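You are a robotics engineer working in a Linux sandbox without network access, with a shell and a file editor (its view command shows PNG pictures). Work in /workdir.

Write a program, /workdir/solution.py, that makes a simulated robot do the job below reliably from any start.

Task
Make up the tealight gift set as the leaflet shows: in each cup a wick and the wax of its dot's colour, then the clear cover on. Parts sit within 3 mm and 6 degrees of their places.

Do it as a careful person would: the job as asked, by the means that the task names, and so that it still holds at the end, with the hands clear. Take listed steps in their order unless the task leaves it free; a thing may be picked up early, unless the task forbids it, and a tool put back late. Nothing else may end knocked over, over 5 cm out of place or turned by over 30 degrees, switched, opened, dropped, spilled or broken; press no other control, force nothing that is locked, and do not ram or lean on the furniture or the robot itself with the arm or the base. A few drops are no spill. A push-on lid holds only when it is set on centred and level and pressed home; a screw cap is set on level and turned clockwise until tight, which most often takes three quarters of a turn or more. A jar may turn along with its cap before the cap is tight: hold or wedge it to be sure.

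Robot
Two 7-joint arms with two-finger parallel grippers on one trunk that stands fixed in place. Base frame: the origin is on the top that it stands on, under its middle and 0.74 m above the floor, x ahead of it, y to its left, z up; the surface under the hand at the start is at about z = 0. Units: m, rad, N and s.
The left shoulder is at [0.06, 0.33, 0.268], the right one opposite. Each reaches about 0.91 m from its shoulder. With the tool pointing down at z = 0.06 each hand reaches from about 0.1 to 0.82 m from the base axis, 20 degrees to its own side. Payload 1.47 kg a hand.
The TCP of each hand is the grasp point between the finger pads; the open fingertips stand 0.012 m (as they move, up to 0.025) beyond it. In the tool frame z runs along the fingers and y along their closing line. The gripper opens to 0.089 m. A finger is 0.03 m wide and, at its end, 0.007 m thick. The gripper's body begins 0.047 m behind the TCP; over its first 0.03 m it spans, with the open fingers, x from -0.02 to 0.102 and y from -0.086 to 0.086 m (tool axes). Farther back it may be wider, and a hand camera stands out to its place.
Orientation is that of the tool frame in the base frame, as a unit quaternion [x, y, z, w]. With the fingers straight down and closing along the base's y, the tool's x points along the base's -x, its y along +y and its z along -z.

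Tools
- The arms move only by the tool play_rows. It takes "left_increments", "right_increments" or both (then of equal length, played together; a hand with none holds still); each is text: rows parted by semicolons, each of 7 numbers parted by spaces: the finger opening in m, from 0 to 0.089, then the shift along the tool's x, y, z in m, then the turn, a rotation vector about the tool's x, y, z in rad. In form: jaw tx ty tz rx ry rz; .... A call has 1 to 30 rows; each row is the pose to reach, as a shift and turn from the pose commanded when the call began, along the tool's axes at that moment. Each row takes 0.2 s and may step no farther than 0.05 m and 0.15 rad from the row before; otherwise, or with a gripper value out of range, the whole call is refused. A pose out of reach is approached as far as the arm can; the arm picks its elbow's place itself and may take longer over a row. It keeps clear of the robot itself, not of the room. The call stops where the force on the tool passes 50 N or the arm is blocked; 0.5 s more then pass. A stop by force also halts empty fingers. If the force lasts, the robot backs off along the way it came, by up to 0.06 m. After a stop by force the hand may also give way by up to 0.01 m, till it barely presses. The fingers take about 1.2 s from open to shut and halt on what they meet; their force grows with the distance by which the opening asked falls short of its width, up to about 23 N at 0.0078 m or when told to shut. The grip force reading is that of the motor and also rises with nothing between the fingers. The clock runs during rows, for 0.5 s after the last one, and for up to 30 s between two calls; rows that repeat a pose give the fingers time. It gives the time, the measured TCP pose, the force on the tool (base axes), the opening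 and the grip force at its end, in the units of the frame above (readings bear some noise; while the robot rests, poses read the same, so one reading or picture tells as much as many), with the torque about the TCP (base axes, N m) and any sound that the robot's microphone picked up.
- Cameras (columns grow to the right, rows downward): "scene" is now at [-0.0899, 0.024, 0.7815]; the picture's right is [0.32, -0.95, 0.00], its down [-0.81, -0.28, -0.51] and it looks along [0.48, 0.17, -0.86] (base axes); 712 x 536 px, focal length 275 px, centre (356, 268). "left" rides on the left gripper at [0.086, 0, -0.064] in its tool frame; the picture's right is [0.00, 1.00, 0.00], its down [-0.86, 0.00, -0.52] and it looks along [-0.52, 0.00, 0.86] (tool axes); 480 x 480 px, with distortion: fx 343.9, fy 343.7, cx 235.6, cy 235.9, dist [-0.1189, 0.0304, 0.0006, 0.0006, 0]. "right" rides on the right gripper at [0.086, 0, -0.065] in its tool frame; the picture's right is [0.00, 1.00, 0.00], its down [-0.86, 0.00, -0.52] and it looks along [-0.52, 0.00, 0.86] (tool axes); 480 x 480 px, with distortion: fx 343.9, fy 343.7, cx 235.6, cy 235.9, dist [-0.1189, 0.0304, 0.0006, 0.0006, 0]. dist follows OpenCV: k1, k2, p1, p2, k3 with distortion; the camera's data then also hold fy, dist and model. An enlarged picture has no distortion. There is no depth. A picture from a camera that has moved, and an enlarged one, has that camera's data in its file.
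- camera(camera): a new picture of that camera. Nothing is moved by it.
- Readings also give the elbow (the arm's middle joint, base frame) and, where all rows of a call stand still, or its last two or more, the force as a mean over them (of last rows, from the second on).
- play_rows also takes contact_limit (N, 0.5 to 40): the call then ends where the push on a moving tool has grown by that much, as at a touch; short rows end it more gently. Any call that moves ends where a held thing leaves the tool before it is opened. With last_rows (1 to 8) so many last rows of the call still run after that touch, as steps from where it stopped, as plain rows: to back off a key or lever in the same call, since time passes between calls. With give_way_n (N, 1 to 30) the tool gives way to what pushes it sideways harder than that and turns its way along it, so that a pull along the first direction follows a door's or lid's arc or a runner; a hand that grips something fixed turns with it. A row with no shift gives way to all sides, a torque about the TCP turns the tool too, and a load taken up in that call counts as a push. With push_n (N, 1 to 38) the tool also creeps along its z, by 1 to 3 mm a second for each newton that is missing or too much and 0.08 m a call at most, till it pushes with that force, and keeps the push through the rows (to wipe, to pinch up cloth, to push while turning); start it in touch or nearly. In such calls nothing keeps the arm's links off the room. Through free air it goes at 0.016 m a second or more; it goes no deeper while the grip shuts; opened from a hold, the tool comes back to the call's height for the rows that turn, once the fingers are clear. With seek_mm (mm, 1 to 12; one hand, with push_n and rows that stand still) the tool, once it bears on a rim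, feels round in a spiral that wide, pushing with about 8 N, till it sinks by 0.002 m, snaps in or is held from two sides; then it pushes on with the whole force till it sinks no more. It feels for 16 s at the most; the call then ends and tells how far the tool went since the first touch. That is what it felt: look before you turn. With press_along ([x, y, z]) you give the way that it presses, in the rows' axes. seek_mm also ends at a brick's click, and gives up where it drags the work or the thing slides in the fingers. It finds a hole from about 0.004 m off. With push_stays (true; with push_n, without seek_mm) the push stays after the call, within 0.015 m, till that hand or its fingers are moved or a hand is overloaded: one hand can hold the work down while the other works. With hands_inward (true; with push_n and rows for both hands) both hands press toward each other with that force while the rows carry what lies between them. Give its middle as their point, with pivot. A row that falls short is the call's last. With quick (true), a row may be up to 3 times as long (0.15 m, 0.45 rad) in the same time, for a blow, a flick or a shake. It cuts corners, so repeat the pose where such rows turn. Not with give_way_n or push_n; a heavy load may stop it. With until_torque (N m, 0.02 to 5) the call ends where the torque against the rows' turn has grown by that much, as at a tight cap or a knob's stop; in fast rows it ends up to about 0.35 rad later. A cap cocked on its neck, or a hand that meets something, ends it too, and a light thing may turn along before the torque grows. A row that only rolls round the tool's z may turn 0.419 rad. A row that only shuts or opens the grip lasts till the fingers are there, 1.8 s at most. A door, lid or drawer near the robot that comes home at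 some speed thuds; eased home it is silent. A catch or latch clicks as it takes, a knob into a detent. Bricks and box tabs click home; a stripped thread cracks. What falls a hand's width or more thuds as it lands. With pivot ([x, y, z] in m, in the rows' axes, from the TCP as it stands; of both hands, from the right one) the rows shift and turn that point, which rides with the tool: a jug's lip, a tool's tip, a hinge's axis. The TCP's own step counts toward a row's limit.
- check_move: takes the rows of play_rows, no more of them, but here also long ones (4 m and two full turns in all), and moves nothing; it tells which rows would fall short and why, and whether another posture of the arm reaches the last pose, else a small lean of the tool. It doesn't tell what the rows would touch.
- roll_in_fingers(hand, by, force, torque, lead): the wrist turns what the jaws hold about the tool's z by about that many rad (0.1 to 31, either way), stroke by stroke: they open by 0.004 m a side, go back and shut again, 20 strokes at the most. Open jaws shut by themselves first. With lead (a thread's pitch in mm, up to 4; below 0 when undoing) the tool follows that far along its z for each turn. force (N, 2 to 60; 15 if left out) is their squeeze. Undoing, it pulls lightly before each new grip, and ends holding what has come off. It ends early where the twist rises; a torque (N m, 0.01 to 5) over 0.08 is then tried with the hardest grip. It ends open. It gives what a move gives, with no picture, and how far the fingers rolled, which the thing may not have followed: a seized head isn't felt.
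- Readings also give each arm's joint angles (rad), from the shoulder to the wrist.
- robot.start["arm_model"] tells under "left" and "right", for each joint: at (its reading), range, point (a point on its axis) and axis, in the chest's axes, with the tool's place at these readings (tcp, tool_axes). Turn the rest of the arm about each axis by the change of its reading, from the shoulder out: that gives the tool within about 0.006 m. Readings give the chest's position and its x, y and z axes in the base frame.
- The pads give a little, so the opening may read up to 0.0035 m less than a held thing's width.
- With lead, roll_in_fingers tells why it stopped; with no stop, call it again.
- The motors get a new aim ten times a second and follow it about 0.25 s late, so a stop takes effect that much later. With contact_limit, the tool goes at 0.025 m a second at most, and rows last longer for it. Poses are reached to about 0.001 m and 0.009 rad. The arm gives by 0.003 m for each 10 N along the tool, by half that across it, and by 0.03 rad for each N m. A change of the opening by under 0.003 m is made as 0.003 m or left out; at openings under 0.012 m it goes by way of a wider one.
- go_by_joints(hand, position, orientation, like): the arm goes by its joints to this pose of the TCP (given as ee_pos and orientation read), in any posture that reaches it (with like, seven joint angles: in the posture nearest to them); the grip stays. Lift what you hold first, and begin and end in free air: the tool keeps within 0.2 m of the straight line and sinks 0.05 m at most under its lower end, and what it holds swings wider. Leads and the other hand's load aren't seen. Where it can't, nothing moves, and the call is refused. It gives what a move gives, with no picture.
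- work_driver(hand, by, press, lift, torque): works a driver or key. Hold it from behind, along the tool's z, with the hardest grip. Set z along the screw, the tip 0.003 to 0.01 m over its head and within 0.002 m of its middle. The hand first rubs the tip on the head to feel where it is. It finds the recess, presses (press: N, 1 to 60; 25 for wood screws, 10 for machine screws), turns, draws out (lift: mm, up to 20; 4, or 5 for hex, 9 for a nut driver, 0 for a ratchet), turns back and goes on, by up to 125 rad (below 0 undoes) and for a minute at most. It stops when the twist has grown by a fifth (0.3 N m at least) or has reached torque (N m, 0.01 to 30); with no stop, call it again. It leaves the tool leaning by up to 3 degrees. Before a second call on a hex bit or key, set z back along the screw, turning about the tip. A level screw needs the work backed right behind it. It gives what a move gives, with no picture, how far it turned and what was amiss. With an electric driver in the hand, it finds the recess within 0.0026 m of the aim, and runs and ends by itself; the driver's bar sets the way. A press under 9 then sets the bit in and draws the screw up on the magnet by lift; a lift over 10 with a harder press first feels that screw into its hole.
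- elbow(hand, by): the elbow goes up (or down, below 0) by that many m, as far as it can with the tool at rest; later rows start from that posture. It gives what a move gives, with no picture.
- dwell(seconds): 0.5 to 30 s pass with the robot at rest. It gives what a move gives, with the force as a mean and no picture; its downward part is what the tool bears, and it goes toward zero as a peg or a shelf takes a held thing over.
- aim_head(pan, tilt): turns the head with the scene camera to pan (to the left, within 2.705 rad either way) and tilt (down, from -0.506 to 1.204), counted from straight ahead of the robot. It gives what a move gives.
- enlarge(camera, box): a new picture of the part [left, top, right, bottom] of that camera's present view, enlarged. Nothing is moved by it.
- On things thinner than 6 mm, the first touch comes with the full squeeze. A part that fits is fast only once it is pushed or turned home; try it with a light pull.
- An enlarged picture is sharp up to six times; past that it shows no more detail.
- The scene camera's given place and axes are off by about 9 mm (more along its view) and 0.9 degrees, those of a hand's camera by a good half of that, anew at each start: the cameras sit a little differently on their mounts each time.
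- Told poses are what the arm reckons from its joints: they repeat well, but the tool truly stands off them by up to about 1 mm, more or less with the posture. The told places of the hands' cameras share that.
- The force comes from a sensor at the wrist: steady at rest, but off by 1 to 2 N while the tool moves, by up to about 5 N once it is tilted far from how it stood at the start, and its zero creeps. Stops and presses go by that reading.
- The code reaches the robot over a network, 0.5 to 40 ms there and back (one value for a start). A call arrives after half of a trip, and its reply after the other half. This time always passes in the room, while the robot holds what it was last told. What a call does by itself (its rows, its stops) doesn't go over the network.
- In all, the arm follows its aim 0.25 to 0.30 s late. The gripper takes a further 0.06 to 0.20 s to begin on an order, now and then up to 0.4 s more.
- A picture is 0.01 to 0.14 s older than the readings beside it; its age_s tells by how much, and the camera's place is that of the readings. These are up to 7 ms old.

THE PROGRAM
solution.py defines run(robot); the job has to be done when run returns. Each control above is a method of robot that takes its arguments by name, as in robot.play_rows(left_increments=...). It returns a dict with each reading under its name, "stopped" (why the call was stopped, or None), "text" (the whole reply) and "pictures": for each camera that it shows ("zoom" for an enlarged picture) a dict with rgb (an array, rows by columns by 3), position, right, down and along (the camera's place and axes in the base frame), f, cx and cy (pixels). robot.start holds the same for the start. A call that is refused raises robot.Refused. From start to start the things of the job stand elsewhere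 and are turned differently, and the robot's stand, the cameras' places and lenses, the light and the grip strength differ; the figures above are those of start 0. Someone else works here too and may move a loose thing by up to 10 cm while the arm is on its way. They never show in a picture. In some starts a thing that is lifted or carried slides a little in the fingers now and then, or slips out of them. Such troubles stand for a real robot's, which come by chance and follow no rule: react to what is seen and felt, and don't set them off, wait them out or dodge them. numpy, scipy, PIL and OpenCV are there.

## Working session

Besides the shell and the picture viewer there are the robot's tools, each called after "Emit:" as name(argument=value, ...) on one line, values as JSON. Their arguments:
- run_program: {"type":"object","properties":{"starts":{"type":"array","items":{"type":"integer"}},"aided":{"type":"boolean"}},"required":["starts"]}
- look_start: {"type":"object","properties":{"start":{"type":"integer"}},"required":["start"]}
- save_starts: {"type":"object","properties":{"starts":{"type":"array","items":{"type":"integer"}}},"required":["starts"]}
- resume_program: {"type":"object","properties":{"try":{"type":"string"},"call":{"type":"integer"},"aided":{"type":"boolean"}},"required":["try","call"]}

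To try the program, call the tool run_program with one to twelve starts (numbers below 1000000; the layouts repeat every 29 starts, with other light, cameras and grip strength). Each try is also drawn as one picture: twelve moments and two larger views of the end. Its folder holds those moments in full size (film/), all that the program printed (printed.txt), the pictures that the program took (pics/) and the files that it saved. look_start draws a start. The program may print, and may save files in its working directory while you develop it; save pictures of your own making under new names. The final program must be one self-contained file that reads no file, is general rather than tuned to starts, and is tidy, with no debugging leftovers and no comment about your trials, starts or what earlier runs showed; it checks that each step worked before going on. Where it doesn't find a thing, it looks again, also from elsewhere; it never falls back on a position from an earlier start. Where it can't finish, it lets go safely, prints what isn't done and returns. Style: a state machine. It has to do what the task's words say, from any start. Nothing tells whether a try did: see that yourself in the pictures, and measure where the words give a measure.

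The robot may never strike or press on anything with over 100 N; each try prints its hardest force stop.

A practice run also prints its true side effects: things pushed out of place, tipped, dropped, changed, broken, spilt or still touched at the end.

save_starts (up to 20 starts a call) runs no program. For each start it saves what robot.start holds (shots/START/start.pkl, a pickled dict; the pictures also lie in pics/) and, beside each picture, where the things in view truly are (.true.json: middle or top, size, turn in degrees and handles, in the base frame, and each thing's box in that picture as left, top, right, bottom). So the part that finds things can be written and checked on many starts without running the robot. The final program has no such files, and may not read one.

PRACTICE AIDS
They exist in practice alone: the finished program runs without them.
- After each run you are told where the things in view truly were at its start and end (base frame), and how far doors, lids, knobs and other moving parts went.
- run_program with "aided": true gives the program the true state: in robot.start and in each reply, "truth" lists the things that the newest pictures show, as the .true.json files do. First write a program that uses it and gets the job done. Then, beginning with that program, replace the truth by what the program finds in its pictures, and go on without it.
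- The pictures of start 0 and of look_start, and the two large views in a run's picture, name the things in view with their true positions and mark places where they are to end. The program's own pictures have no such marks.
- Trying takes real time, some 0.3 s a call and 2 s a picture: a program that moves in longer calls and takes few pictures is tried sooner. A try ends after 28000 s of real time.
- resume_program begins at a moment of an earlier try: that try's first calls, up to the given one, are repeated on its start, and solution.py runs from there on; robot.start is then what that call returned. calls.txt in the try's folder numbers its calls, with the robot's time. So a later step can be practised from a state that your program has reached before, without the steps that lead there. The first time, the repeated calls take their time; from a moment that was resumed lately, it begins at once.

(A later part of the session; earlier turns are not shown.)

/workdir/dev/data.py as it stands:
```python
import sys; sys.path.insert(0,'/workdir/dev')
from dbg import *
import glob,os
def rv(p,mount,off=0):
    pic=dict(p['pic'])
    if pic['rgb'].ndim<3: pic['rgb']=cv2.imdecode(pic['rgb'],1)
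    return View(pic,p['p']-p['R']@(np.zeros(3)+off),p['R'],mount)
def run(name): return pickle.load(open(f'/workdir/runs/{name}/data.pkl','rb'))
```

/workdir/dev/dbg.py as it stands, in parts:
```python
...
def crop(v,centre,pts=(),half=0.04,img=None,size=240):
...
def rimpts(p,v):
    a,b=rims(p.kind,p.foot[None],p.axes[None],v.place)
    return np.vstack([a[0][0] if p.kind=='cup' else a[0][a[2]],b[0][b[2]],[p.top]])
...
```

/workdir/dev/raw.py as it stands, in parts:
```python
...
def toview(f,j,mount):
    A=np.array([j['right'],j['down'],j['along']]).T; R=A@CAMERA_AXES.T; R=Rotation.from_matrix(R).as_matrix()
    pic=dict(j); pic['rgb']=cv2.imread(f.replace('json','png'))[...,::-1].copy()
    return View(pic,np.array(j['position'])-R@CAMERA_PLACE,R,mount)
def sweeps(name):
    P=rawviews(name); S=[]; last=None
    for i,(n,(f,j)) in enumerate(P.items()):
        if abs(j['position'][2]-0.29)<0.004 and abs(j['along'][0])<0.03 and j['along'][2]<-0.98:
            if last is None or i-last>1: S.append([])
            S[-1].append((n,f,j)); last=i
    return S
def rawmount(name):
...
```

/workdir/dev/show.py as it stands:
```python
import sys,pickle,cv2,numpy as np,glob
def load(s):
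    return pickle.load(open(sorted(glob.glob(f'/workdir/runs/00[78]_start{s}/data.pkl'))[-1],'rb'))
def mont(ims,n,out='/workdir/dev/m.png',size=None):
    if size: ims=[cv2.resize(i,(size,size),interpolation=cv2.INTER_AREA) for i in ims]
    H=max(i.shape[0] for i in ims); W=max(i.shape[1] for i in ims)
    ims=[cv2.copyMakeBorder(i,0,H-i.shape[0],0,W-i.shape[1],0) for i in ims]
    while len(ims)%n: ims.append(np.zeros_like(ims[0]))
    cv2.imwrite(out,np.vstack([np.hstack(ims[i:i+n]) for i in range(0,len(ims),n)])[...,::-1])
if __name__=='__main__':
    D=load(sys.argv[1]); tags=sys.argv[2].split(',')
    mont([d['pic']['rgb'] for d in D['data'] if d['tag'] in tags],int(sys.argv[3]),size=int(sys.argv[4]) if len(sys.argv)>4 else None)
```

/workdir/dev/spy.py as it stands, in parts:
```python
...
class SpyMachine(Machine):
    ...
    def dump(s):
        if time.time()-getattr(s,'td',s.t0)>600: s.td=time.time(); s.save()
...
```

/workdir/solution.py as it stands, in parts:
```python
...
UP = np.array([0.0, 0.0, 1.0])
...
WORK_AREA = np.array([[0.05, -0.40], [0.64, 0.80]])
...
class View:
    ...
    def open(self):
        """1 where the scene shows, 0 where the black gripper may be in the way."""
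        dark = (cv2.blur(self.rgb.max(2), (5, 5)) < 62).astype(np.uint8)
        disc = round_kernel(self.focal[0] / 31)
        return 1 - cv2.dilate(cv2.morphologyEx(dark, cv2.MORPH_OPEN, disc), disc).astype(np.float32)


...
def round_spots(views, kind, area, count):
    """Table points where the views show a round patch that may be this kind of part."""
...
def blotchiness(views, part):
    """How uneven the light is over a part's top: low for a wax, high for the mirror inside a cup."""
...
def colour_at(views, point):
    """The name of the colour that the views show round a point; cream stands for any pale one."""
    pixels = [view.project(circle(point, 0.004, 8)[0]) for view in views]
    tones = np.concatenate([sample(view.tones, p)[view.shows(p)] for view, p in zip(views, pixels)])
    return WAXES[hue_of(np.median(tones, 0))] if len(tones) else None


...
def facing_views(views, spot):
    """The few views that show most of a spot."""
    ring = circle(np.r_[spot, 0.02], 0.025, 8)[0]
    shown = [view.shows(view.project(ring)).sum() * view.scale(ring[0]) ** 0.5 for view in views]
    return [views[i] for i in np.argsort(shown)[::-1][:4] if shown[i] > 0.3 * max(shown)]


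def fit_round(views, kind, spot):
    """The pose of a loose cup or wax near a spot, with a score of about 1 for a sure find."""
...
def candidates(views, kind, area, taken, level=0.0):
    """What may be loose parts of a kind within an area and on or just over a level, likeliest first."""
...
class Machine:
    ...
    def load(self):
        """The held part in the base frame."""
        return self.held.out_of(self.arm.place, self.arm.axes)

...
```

```bash
cd /workdir; sed -n 506,695p solution.py; sed -n 1409,1460p solution.py
```

```text
def table_cells(area, step=MAP_STEP):
    """A grid of table points (x, y) over the area [low corner, high corner]."""
    return np.stack(np.meshgrid(*(np.arange(a, b, step) for a, b in area.T), indexing="ij"), -1)


def flatten(view, image, cells, z):
    """An image of the view laid onto the level z, and where that is seen."""
    pixels = view.project(np.dstack([cells, np.full(cells.shape[:2], z)]))
    return sample(image, pixels), view.shows(pixels)


def mosaic(views, images, cells, z, wanted=True):
    """The mean of the views' images laid onto the level z; 0 where no view sees it."""
    total, count = np.zeros((2,) + cells.shape[:2], np.float32)
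    for view, image in zip(views, images):
        corners = view.on_level(grid([0, view.size[0]], [0, view.size[1]]), z)[:, :2]
        near = wanted & ((cells >= corners.min(0)) & (cells <= corners.max(0))).all(2)
        pixels = view.project(np.c_[cells[near], np.full(near.sum(), z)])
        seen = view.shows(pixels)
        total[near] += sample(image, pixels) * seen
        count[near] += seen
    return total / np.maximum(count, 1)


def peaks(scores, cells, spacing, least, count):
    best = (scores >= least) & (scores == ndimage.maximum_filter(scores, int(spacing / MAP_STEP) | 1))
    found = []
    for point in cells[best][np.argsort(-scores[best])]:
        if len(found) < count and all(np.linalg.norm(point - other) > spacing / 2 for other in found):
            found.append(point)
    return found


def evidence(view, kind):
    """An image that rises by 1 or more from the table to a part of this kind."""
    if kind in WAXES[:3]:
        return view.tint / (-0.25 if kind == "teal" else 0.25)
    return view.warmth / -0.14


def round_spots(views, kind, area, count):
    """Table points where the views show a round patch that may be this kind of part."""
    cells = table_cells(area)
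    radius = SIZES[kind][0]
    inner, outer = (radius - 0.008, radius + (0.007 if kind == "cup" else 0.012))
    total, weight = np.zeros((2,) + cells.shape[:2])
    for view in views:
        image = (view.hues == WAXES.index(kind)).astype(np.float32) if kind in WAXES[:3] else evidence(view, kind)
        flat, seen = flatten(view, image, cells, 0.023)
        if kind not in WAXES[:3]:
            seen &= np.abs(flatten(view, view.tint, cells, 0.023)[0]) < 0.2
        flat = np.where(seen, flat, np.nan)
        for way in circle(0, 1, 12)[0][:, :2] / MAP_STEP:
            inside, outside = (ndimage.shift(flat, np.round(-way * r), order=0, cval=np.nan) for r in (inner, outer))
            known = np.isfinite(inside + outside)
            total += np.where(known, np.clip(inside - outside, -1, 1), 0)
            weight += known
    return peaks(total / (weight + 4), cells, 0.03, 0.35, count)


def rims(kind, feet, axes, eye, count=24):
    """Points, tangents and visibility of the upper and lower rim of cylinders, each rim as far as it is outline."""
    radius, height = SIZES[kind]
    outward, along = (v @ axes.transpose(0, 2, 1) for v in circle(0, 1, count))
    up = axes[:, None, :, 2]
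    low = feet[:, None] + radius * outward + CHAMFER * up
    high = low + (height - CHAMFER - (kind in WAXES) * CHAMFER) * up
    side_seen = ((eye - low) * outward).sum(2) > 0
    return ((high, along, side_seen != (((eye - high) * up).sum(2) > 0)),
            (low, along, side_seen != (((eye - low) * up).sum(2) < 0)))


def outline_contrast(view, image, kind, feet, axes, gap):
    """Sum of the evidence's fall across each pose's outline, and the number of points seen."""
    high, low = rims(kind, feet, axes, view.place)
    if kind == "cup":
        facing = ((view.place - high[0][:, :1]) * axes[:, None, :, 2]).sum(2) > 0.03
        points, tangents, visible = high[0], high[1], np.broadcast_to(facing, high[2].shape)
    else:
        points, tangents, visible = (np.concatenate(pair, 1) for pair in zip(high, low))
    pixels, across = normals(view, points, tangents)
    across *= np.sign(((pixels - pixels.mean(1, keepdims=True)) * across).sum(2, keepdims=True))
    across *= gap * view.scale(feet[0])
    seen = visible & view.shows(pixels + across)
    fall = np.clip(sample(image, pixels - across) - sample(image, pixels + across), -1, 2.5)
    fall = np.where(fall > 1, 0.9 + 0.1 * fall, fall)
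    if kind not in WAXES[:3]:
        fall *= np.abs(sample(view.tint, pixels - 2 * across)) < 0.2
    return (fall * seen).sum(1), seen.sum(1)


def hole_darkness(view, feet, axes):
    """How clearly a wax's hole shows in the middle of its top, from 0 to 1; and whether it is in sight."""
    tops = feet + axes[:, :, 2] * SIZES["cream"][1]
    ring = view.project(tops[:, None] + circle(0, 0.006, 6)[0] @ axes.transpose(0, 2, 1))
    depth = sample(view.light, ring).min(1) - sample(view.light, view.project(tops))
    seen = view.shows(ring).all(1) & ((unit(view.place - tops) * axes[:, :, 2]).sum(1) > 0.3)
    return np.clip(depth / 0.6, 0, 1) * seen, seen


def blotchiness(views, part):
    """How uneven the light is over a part's top: low for a wax, high for the mirror inside a cup."""
    rings = np.array([circle(UP * SIZES[part.kind][1], r, 24)[0] for r in np.arange(0.005, 0.0151, 0.002)])
    steps = []
    for view in views:
        pixels = view.project(rings @ part.axes.T + part.foot)
        if view.shows(pixels).all() and unit(view.place - part.top) @ part.up > 0.4:
            steps.append(np.abs(np.diff(sample(view.light, pixels), 2, axis=0)).mean())
    return np.median(steps) if steps else np.nan


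def colour_at(views, point):
    """The name of the colour that the views show round a point; cream stands for any pale one."""
    pixels = [view.project(circle(point, 0.004, 8)[0]) for view in views]
    tones = np.concatenate([sample(view.tones, p)[view.shows(p)] for view, p in zip(views, pixels)])
    return WAXES[hue_of(np.median(tones, 0))] if len(tones) else None


def has_colour(views, part):
    return part.kind not in WAXES or colour_at(views, part.middle + UP * 0.012) == part.kind


def identified(views, part):
    """A round find after a look at its ends: a wax must show its colour, and a cup no hole; a cup's smoother end is its base."""
    if part.kind != "cup":
        blotchy = part.kind == "cream" and blotchiness(views, part) > 0.04
        return replace(part, score=part.score * (has_colour(views, part) and not blotchy))
    mouth, base = np.nan_to_num([blotchiness(views, end) for end in (part, part.flipped())], nan=0.027)
    dark, seen = np.sum([hole_darkness(view, part.foot[None], part.axes[None]) for view in views], 0)[:, 0]
    return replace(part.flipped() if mouth < base else part, score=part.score * (dark <= 0.4 * seen))


def afloat(kind, feet, axes):
    """By how much poses sink into the table or hang above a board."""
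    lowest = feet[:, 2] - foot_height(kind, axes)
    return np.maximum(np.abs(lowest - BOARD_TOP / 2) - BOARD_TOP / 2 - 0.0015, 0)


def climb(kind, score, feet, axes, rounds, pivot=0.7):
    """Random search for the best pose. Each round is (sampling gap, shift, turn) and keeps the best few."""
    lever = SIZES[kind][1] * pivot
    for gap, shift, twist in rounds:
        best = np.argsort(-score(feet, axes, gap))[:12].repeat(30)
        noise = RANDOM.normal(size=(2, len(best), 3)) * RANDOM.random((len(best), 1))
        noise[:, ::30] = 0
        held = feet[best] + axes[best, :, 2] * lever + noise[0] * shift
        axes = axes[best] @ turn(noise[1] * twist)
        feet = held - axes[:, :, 2] * lever
    scores = score(feet, axes, rounds[-1][0])
    return Part(kind, feet[scores.argmax()], axes[scores.argmax()], scores.max())


def resting(kind, spot, reach, step, axes, pivot):
    """Poses on the table or on a board, with the point `pivot` of the way up the axis near the spot."""
    offsets = grid(*[np.arange(-reach, reach + 1e-6, step)] * 2, [0, BOARD_TOP])
    feet = -axes[:, :, 2] * SIZES[kind][1] * pivot + np.r_[spot, 0]
    feet[:, 2] = foot_height(kind, axes)
    return (feet[:, None] + offsets).reshape(-1, 3), axes.repeat(len(offsets), 0)


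def facing_views(views, spot):
    """The few views that show most of a spot."""
    ring = circle(np.r_[spot, 0.02], 0.025, 8)[0]
    shown = [view.shows(view.project(ring)).sum() * view.scale(ring[0]) ** 0.5 for view in views]
    return [views[i] for i in np.argsort(shown)[::-1][:4] if shown[i] > 0.3 * max(shown)]


def fit_round(views, kind, spot):
    """The pose of a loose cup or wax near a spot, with a score of about 1 for a sure find."""
    views = facing_views(views, spot)
    if not views:
        return Part(kind, np.r_[spot, 0])
    images = [evidence(view, kind) for view in views]

    def score(feet, axes, gap):
        fall, seen = np.sum([outline_contrast(view, image, kind, feet, axes, gap)
                             for view, image in zip(views, images)], 0)
        total = fall / (np.maximum(seen, 36) + 4)
        if kind != "cup":
            dark, seen = np.sum([hole_darkness(view, feet, axes) for view in views], 0)
            total *= 1 - min(0.0004 / gap, 0.4) * (1 - dark / np.maximum(seen, 1))
        return total - 40 * afloat(kind, feet, axes) - 0.03 * np.sqrt(np.abs(1 - axes[:, 2, 2]))

    axes = np.concatenate([[np.eye(3)], tilted([0.4], 8), tilted([np.pi / 2], 12)])
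    feet, axes = resting(kind, spot, 0.009, 0.003, axes, 1 if kind == "cup" else 0.5)
    rounds = [(0.004, 0.003, 0.2), (0.003, 0.002, 0.15), (0.002, 0.0015, 0.1), (0.0015, 0.001, 0.06),
              (0.001, 0.0007, 0.04), (0.001, 0.0005, 0.03), (0.001, 0.0003, 0.02)]
    return climb(kind, score, feet, axes, rounds)


class Scene:
    """What is known of the table. Seated parts are kept by their step, in the holder's frame."""
    holder: np.ndarray = None
    boards: list = field(default_factory=list)
    obstacles: list = field(default_factory=lambda: [unexplored])
    obstacle_poses: dict = field(default_factory=dict)
    loose: list = field(default_factory=list)
    seated: dict = field(default_factory=dict)

    def parts(self):
        return self.loose + [part.out_of(*frame_of(self.holder)) for part in self.seated.values()]

    def empty_pockets(self):
        return [i for i in range(4) if ("cup", i) not in self.seated]

    def to_holder(self, points):
        u, v, z = np.moveaxis(local(self.holder, points), -1, 0)
        return np.min([outside(np.abs(u) - half, np.maximum(low - v, v - high), z - top)
                       for (half, low, high), top in ((BASE_OUTLINE, DOT_TOP), (PLATFORM_OUTLINE, PLATFORM_TOP))], 0)

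    def sunk(self, part):
        """Whether a round part would reach into the leaflet or the basket, or into the holder where this has no pocket."""
        rims = np.vstack([circle(UP * z, SIZES[part.kind][0], 36)[0] for z in (0, SIZES[part.kind][1])]) @ part.axes.T + part.foot
        pocketed = np.linalg.norm(local(self.holder, rims)[:, None, :2] - POCKETS[:, :2], axis=2).min(1) < POCKET_EDGE + 0.003
        in_holder = (np.where(pocketed, rims[:, 2] - POCKET_FLOOR, self.to_holder(rims)) < -0.004).any()
        return in_holder or any(solid(part.middle) < 0.003 for solid in self.obstacles[:-1])

    def to_ground(self, points):
        return np.min([points[..., 2]] + [slab(*board, BOARD_TOP)(points) for board in self.boards], 0)

    def known(self, without=None):
        """Distance functions of the robot's stand, the holder and the parts."""
        parts = [partial(distance_to, part) for part in self.parts() if part is not without]
        return [columns] + parts + ([] if self.holder is None else [self.to_holder])

    def room(self, points, without=None):
        """Distance from all that stands on the table and the boards."""
        return np.min([solid(points) for solid in self.obstacles + self.known(without)], 0)

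    def crowding(self, spheres, places, axes, scale, without=None):
        """For each pose of the tool, a cost that is 1 for each thing touched and soars beyond that."""
        centres = spheres[:, :3] @ axes.transpose(0, 2, 1) + places[:, None]
        middle = centres.mean(1)
        extent = np.linalg.norm(centres - middle[:, None], axis=2).max(initial=0) + spheres[:, 3].max() + 5 * scale
        cost = np.zeros(len(places))
        for solid in [self.to_ground, walls] + self.obstacles + self.known(without):
            near = solid(middle) < extent
            if near.any():
                gap = (solid(centres[near]) - spheres[:, 3]).min(1)
                cost[near] += np.exp(-np.maximum(gap, 0) / scale) + 2000 * np.maximum(-gap, 0)
        return cost
```

```bash
cd /workdir/dev; cat > t365.py <<'E'
from raw import *
import time
t=time.time()
name='039_start365'
S=sweeps(name); print([[n for n,_,_ in s] for s in S])
mount,holder,share=rawmount(name); print(mount,holder,share,time.time()-t)
pickle.dump((mount,holder),open('m365.pkl','wb'))
for k in (0,1,2):
    V=[toview(f,j,mount) for n,f,j in S[k]]
    c=candidates(V,'cream',SEARCH_AREA if 'SEARCH_AREA' in globals() else AREA,lambda p:np.zeros(len(p),bool))
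    print(k,[(p.kind,p.foot.round(4) if hasattr(p,'foot') else p) for p in c],time.time()-t)
E
grep -n "^[A-Z_]* *=" ../solution.py | head -60; cat dbg.py | head -20; timeout 200 python3 t365.py
```

```text
18:UP = np.array([0.0, 0.0, 1.0])
21:POCKET_X = 0.051 * (np.arange(4) - 1.5)
29:SIZES = {"cup": (0.0202, 0.019), "wick": (0.0075, 0.038), "cover": (0.0264, 0.046),
34:BOARD_TOP = 0.009
36:WORK_AREA = np.array([[0.05, -0.40], [0.64, 0.80]])
173:CAMERA_PLACE = np.array([0.086, 0, -0.0645])
174:CAMERA_AXES = rot("y", -0.5434) @ rot("z", np.pi / 2)
175:PALENESS = np.float32([-6, -6, 3])
323:EDGE_GAIN = np.array([2.0, 2.0, 1.0])
378:DOTS = np.array([(x, DOT_Y, DOT_TOP) for x in POCKET_X])
379:POCKETS = np.array([(x, 0, POCKET_EDGE) for x in POCKET_X])
501:MAP_STEP = 0.0025
502:FAINT = 0.3
503:RANDOM = np.random.default_rng(0)
710:COVER_HALVES = np.array([COVER_HALF_LENGTH, SIZES["cover"][0], SIZES["cover"][1] / 2])
712:COVER_EDGES = np.vstack([grid(np.outer([-1, 1], np.linspace(0.33, 0.93, 5)).ravel(), [-1, 1], [-1, 1]),
950:ROOM = np.array([[0.0, -0.44], [0.76, 1.0]])
953:OTHER_TOP = 0.045
954:HAZE = np.float32([-13, -13, 2.5])
1210:DOWN = np.diag([-1.0, 1.0, -1.0])
1211:WIDE_OPEN = 0.089
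1370:ROBOT_COLUMNS = ((0.06, 0.33, 0.07), (-0.02, 0.0, 0.08), (0.06, -0.33, 0.09))
1371:WALLS = (0.645, -0.5)
1473:PINCH_WIDTH = {"cup": 0.0403, "wick": 0.0023, "cover": 0.053, **dict.fromkeys(WAXES, 0.0357)}
1475:DROP = {"cup": 0.002, "wick": 0.002, "cover": 0.002, **dict.fromkeys(WAXES, 0.005)}
1478:RELAY_COST = 1.5
1480:RESTING_TILTS = {"wick": (0.42, 1.73), "cover": (0.55, 1.99)}
1482:ACROSS = np.array([[0.0, 1, 0], [0, 0, 1], [1, 0, 0]])
1736:LAYERS = ("cup", "wick", "wax")
1737:SEAT_LEVEL = {"cup": POCKET_FLOOR, "wick": POCKET_FLOOR + CUP_FLOOR, "wax": POCKET_FLOOR + CUP_FLOOR, "cover": POCKET_FLOOR}
1739:INSERTION = {"cup": (0.008, 7, 0.002), "wick": (0.003, 2, 0.004), "wax": (0.038, 3, 0.008), "cover": (0.008, 9, 0.002)}
1740:SURE = {**dict.fromkeys(SIZES, 0.6), "wick": 0.56}
1741:PLAIN_WICK = 0.7
1743:TWISTED = 1.75
import sys,time,pickle; sys.path.insert(0,'/workdir/dev')
import show
from sol import *
np.set_printoptions(precision=4,suppress=True,linewidth=200)
def crop(v,centre,pts=(),half=0.04,img=None,size=240):
    c=v.project(np.array(centre)); h=half*v.scale(np.array(centre)); k=size/(2*h)
    M=np.array([[k,0,size/2-k*c[0]],[0,k,size/2-k*c[1]]])
    im=cv2.warpAffine(v.rgb if img is None else np.dstack([np.clip(img,0,255)]*3).astype(np.uint8),M,(size,size),flags=cv2.INTER_LINEAR)
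    for P,col in pts:
        if len(P):
            for u in v.project(np.array(P))*k+M[:,2]:
                if (u>=0).all() and (u<size-1).all(): im[int(u[1]):int(u[1])+2,int(u[0]):int(u[0])+2]=col
    return im
def rimpts(p,v):
    a,b=rims(p.kind,p.foot[None],p.axes[None],v.place)
    return np.vstack([a[0][0] if p.kind=='cup' else a[0][a[2]],b[0][b[2]],[p.top]])
KINDS={'deep metal cup':'cup','pressed wax blank':'cream','waxed wick':'wick','clear cover':'cover'}
def curvepts(p,v):
    a=part_curves(p.kind,p.foot[None],p.axes[None],v.place); return a[0][a[2]]
[[12, 16, 19, 23, 26, 30, 33, 37, 40, 44], [107, 110, 113, 117, 120, 123, 126, 130, 133, 136], [577, 580, 583, 586, 589, 592, 595, 598, 603], [654, 657, 660, 663, 666, 669, 673, 677, 680], [732, 735, 738, 742, 745, 749, 752, 755, 758, 761], [814, 817, 820, 823, 826, 829, 832, 835, 838, 841], [893, 896, 899, 902, 905, 908, 911, 914, 918], [970, 973, 976, 979, 982, 985, 988, 992, 995], [1046, 1049, 1052, 1055, 1058, 1061, 1064, 1067, 1070, 1073], [1132, 1135, 1138, 1141, 1144, 1147, 1150, 1154, 1157, 1160], [1210, 1213, 1216, 1219, 1222, 1225, 1228, 1231, 1234], [1286, 1289, 1292, 1295, 1298, 1302, 1305, 1309, 1312], [1364, 1367, 1370, 1373, 1377, 1380, 1383, 1386, 1389, 1392], [1442, 1445, 1448, 1451, 1454, 1457, 1461, 1464, 1467, 1470]]
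[ 0.0013 -0.0027 -0.0052  0.002   0.0026 -0.0039] [ 0.2792  0.2125 -0.6517  0.    ] 0.8236641221374046 1.646651268005371Traceback (most recent call last):
  File "/workdir/dev/t365.py", line 10, in <module>
    c=candidates(V,'cream',SEARCH_AREA if 'SEARCH_AREA' in globals() else AREA,lambda p:np.zeros(len(p),bool))
                                                                          ^^^^
NameError: name 'AREA' is not defined
```

```bash
cd /workdir/dev; cat > t365.py <<'E'
from raw import *
import time
t=time.time()
name='039_start365'
S=sweeps(name)
mount,holder=pickle.load(open('m365.pkl','rb'))
target=np.array([0.348,-0.032,0.021])
ims=[]
for k in (0,2,3,4,5,6):
    V=[toview(f,j,mount) for n,f,j in S[k]]
    sp=round_spots(V,'cream',WORK_AREA,10)
    print(k,'spot dist',np.round([np.linalg.norm(s-target[:2]) for s in sp],3))
    tt=target if k else None
    if k==0: continue
    p=fit_round(V,'cream',target[:2]); print('  fit',p.middle,round(p.tilt,2),round(p.score,2),'blot',blotchiness(V,p),'colour',colour_at(V,p.middle+UP*0.012))
    for v in facing_views(V,target[:2])[:3]: ims.append(crop(v,target,[(rimpts(p,v),(255,0,0))],0.06))
print(time.time()-t)
while len(ims)%6: ims.append(0*ims[0])
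cv2.imwrite('m.png',np.vstack([np.hstack(ims[i:i+6]) for i in range(0,len(ims),6)])[...,::-1])
E
timeout 200 python3 t365.py; sed -n 178,310p ../solution.py; sed -n 1133,1207p ../solution.py
```

```text
0 spot dist [0.417 0.485 0.493 0.476 0.139 0.434 0.412 0.16  0.217 0.078]
2 spot dist [0.006 0.346 0.325 0.179 0.078 0.096 0.414 0.162 0.137 0.422]
  fit [ 0.3473 -0.0335  0.0205] 0.04 1.04 blot 0.19225891 colour cream
3 spot dist [0.005 0.346 0.326 0.135 0.2   0.402 0.092 0.428 0.402 0.24 ]
  fit [ 0.3476 -0.0338  0.0206] 0.04 1.05 blot 0.18739711 colour cream
4 spot dist [0.003 0.323 0.346 0.205 0.412 0.422 0.757 0.218 0.162 0.078]
  fit [ 0.348  -0.0335  0.0196] 0.03 0.93 blot 0.19227143 colour cream
5 spot dist [0.005 0.325 0.346 0.2   0.162 0.428 0.353 0.353 0.056 0.137]
  fit [ 0.3478 -0.0334  0.0196] 0.05 0.95 blot 0.18961689 colour cream
6 spot dist [0.006 0.328 0.346 0.179 0.137 0.078 0.414 0.096 0.161 0.67 ]
  fit [ 0.3475 -0.0339  0.0203] 0.05 1.03 blot 0.20106387 colour cream
13.858027458190918
class View:
    """A picture of the hand camera, with the tool's told pose. `mount` is the shared correction of the camera's seat."""

    def __init__(self, picture, place, axes, mount):
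        self.rgb, self.mount = picture["rgb"], mount
        self.told_place, self.told_axes = place + axes @ CAMERA_PLACE, axes @ CAMERA_AXES
        self.focal = np.array([picture["f"], picture.get("fy", picture["f"])], float)
        self.middle = np.array([picture["cx"], picture["cy"]], float)
        self.dist = np.array(picture.get("dist", np.zeros(5)), float)
        self.size, self.floor = np.array(self.rgb.shape[1::-1]), -np.inf

    @property
    def place(self):
        return self.told_place + self.told_axes @ self.mount[:3]

    @property
    def axes(self):
        return self.told_axes @ turn(self.mount[3:])

    def within(self, place, axes):
        """The same view, with its camera given in the frame (place, axes)."""
        view = copy(self)
        view.told_place, view.told_axes = (self.told_place - place) @ axes, axes.T @ self.told_axes
        return view

    def above(self, level):
        """The same view, with what lies under a level counted as hidden."""
        view = copy(self)
        view.floor = level
        return view

    def without(self, points):
        """The same view, with the hull of these points counted as hidden."""
        view = copy(self)
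        hull = cv2.convexHull(self.project(points).astype(np.int32))
        view.open = cv2.fillConvexPoly(self.open.copy(), hull, 0)
        return view

    def past(self, solids):
        """The same view, with all counted as hidden that tall solids hide of the table."""
        view = copy(self)
        pixels = grid(*(np.linspace(2, n - 2, 120) for n in self.size))
        rays = np.array([self.on_level(pixels, z) for z in (0.05, 0.065, 0.085, 0.11, 0.14, 0.18)])
        clear = np.min([solid(rays) for solid in solids], (0, 1)) > 0.003
        view.open = self.open * cv2.resize(np.float32(clear.reshape(120, 120).T), self.open.shape[::-1])
        return view

    def whole(self):
        """The same view, with nothing counted as hidden."""
        view = copy(self)
        view.open = np.ones_like(self.open)
        return view

    @cached_property
    def tones(self):
        """Per pixel log R/G and log G/B, which shadows leave alone, and log brightness."""
        r, g, b = cv2.split(np.log(cv2.GaussianBlur(self.rgb.astype(np.float32), (0, 0), 0.7) + 4))
        return cv2.merge([r - g, g - b, (r + g + b) / 3])

    @cached_property
    def warmth(self):
        return self.tones[..., 0] + self.tones[..., 1]

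    @cached_property
    def tint(self):
        """About 0 for wood, cork, grey and cream; high for pink and purple, low for teal."""
        return self.tones[..., 0] - 0.6 * self.tones[..., 1]

    @cached_property
    def light(self):
        return self.tones[..., 2].copy()

    @cached_property
    def paleness(self):
        return self.tones @ PALENESS

    @cached_property
    def hues(self):
        return hue_of(self.tones)

    def project(self, points):
        q = (points - self.place) @ self.axes
        xy = np.clip(q[..., :2] / np.maximum(q[..., 2:], 1e-3), -1.3, 1.3)
        if self.dist.any():
            k1, k2, p1, p2, k3 = self.dist
            x, y = xy[..., 0], xy[..., 1]
            r = x * x + y * y
            gain = 1 + r * (k1 + r * (k2 + r * k3))
            xy = np.stack([x * gain + 2 * p1 * x * y + p2 * (r + 2 * x * x),
                           y * gain + 2 * p2 * x * y + p1 * (r + 2 * y * y)], -1)
        return xy * self.focal + self.middle

    def on_level(self, pixels, z):
        """Where the pixels' rays meet the level z."""
        matrix = np.array([[self.focal[0], 0, self.middle[0]], [0, self.focal[1], self.middle[1]], [0, 0, 1]])
        xy = cv2.undistortPoints(np.array(pixels, float).reshape(-1, 1, 2), matrix, self.dist).reshape(-1, 2)
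        rays = np.c_[xy, np.ones(len(xy))] @ self.axes.T
        return self.place + rays * (z - self.place[2]) / np.minimum(rays[:, 2:], -1e-3)

    def scale(self, point):
        """Pixels per metre at a point."""
        return self.focal[0] / max((point - self.place) @ self.axes[:, 2], 0.02)

    @cached_property
    def table_scale(self):
        return self.scale(self.on_level(self.size / 2, 0.015)[0])

    def box_round(self, point, radius):
        """The square of the picture round a point, as (left, top, right, bottom)."""
        half = min(radius * self.scale(point), self.size.min() / 2)
        middle = np.clip(self.project(point), half, self.size - half)
        return np.r_[middle - half, middle + half].round().astype(int).tolist()

    def shows(self, pixels):
        return sample(self.open, pixels) > 0.99

    @cached_property
    def open(self):
        """1 where the scene shows, 0 where the black gripper may be in the way."""
        dark = (cv2.blur(self.rgb.max(2), (5, 5)) < 62).astype(np.uint8)
        disc = round_kernel(self.focal[0] / 31)
        return 1 - cv2.dilate(cv2.morphologyEx(dark, cv2.MORPH_OPEN, disc), disc).astype(np.float32)


def round_kernel(size):
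    return cv2.getStructuringElement(cv2.MORPH_ELLIPSE, (int(size) | 1, int(size) | 1))


def hue_of(tones):
    """Index into WAXES of the strong colour that each tone shows, or -1."""
    u, v = tones[..., 0], tones[..., 1]
    return np.select([u < -0.2, (v < -0.07) & (u > 0.1) & (u + v > 0.03), (v < -0.1) & (u > 0.08)],
                     [2, 0, 1], -1).astype(np.int8)
def wood_tones(views):
    cells = table_cells(WORK_AREA, 0.01)
    return np.median(np.concatenate([flat[seen] for flat, seen in (flatten(v, v.tones, cells, 0) for v in views)]), 0)


def find_boards(views, wood):
    """The cork boards, as (pose, half length, half width)."""
    cells = table_cells(WORK_AREA)
    images = [np.sign(cv2.blur(view.warmth, (5, 5)) - wood[0] - wood[1] - 0.2) for view in views]
    cork = np.uint8(mosaic(views, images, cells, BOARD_TOP) > 0)
    count, labels = cv2.connectedComponents(cv2.morphologyEx(cork, cv2.MORPH_OPEN, round_kernel(0.016 / MAP_STEP)))
    boards = []
    for patch in (cells[labels == i] for i in range(1, count)):
        if len(patch) * MAP_STEP ** 2 > 0.004:
            middle, size, angle = cv2.minAreaRect(np.float32(patch * 1000))
            boards.append((np.r_[np.array(middle) / 1000, np.radians(angle)], *(np.array(size) / 2000 + MAP_STEP / 2)))
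    return boards


def distance_to(part, points):
    radius, height = SIZES[part.kind]
    u, v, z = np.moveaxis((points - part.foot) @ part.axes, -1, 0)
    if part.kind == "cover":
        return outside(np.abs(u) - COVER_HALF_LENGTH, np.abs(v) - radius, np.abs(z - height / 2) - height / 2)
    across = np.hypot(u, v)
    if part.kind == "wick":
        return np.minimum(outside(across - radius, np.abs(z - DISC_HEIGHT / 2) - DISC_HEIGHT / 2),
                          outside(across - STEM_RADIUS, np.abs(z - height / 2) - height / 2))
    return outside(across - radius, np.abs(z - height / 2) - height / 2)


def find_obstacles(views, wood, known, poses):
    """Distance functions of the leaflet, the basket and whatever else hides the table but isn't known.

    `poses` keeps where the first two were last seen, so that one poor sweep doesn't lose them.
    """
    cells = table_cells(ROOM, 0.005)
    pale = [np.tanh((wood[0] + wood[1] - 0.09 - cv2.blur(view.warmth, (3, 3))) / 0.05) for view in views]
    grey = [np.where(view.hues < 0, image, 0) for view, image in zip(views, pale)]
    found = []

    def unexplained(images, z):
        points = np.dstack([cells, np.full(cells.shape[:2], 0.012)])
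        free = np.min([distance(points) for distance in [known, *found]], 0) > 0.012
        return np.where(free, mosaic(views, images, cells, z), -1)

    def leaflet_score(poses):
        return step_across(views, grey, poses, loop(*LEAFLET, 0, -0.004), loop(*LEAFLET, 0, 0.004))

    def rim_score(poses):
        rim = loop(*BASKET, BASKET_RIM, -0.0015, 0.03)
        return sum(step_across(views, bright, poses, rim, loop(*BASKET, BASKET_RIM, grow, 0.03)) for grow in (-0.006, 0.003)) / 2

    def add(solid, score, guesses, reach):
        fits = [polish(score, guess, reach, 3) for guess in ([poses[solid]] if solid in poses else []) + guesses]
        value, pose = fits[np.argmax([value - 0.03 * rank for rank, (value, _) in enumerate(fits)])]
        if value > 0.2:
            poses[solid] = pose
        if solid in poses:
            found.append(solid(poses[solid]))

    add(tent, leaflet_score, best_matches(unexplained(grey, 0), cells, leaflet_weights, 0.26, 3), 0.012)
    bright = [view.paleness for view in views]
    ridges = [cv2.blur(np.tanh(pale_detail(view, 0.011)), (5, 5)) * (image > 0) for view, image in zip(views, grey)]
    add(tub, rim_score, best_matches(np.maximum(unexplained(ridges, BASKET_RIM), 0), cells, rim_weights, 0.2, 3), 0.006)
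    rest = cv2.morphologyEx(np.uint8(unexplained(pale, 0.01) > 0.6), cv2.MORPH_OPEN, round_kernel(11))
    gaps = np.float32(ndimage.distance_transform_edt(1 - rest) * 0.005) if rest.any() else np.ones(rest.shape, np.float32)

    def others(points):
        index = np.clip((points[..., :2] - ROOM[0]) / 0.005, 0, np.array(gaps.shape) - 1)
        return outside(sample(gaps, index[..., ::-1]) - 0.005, points[..., 2] - OTHER_TOP)

    return found + [others]
```

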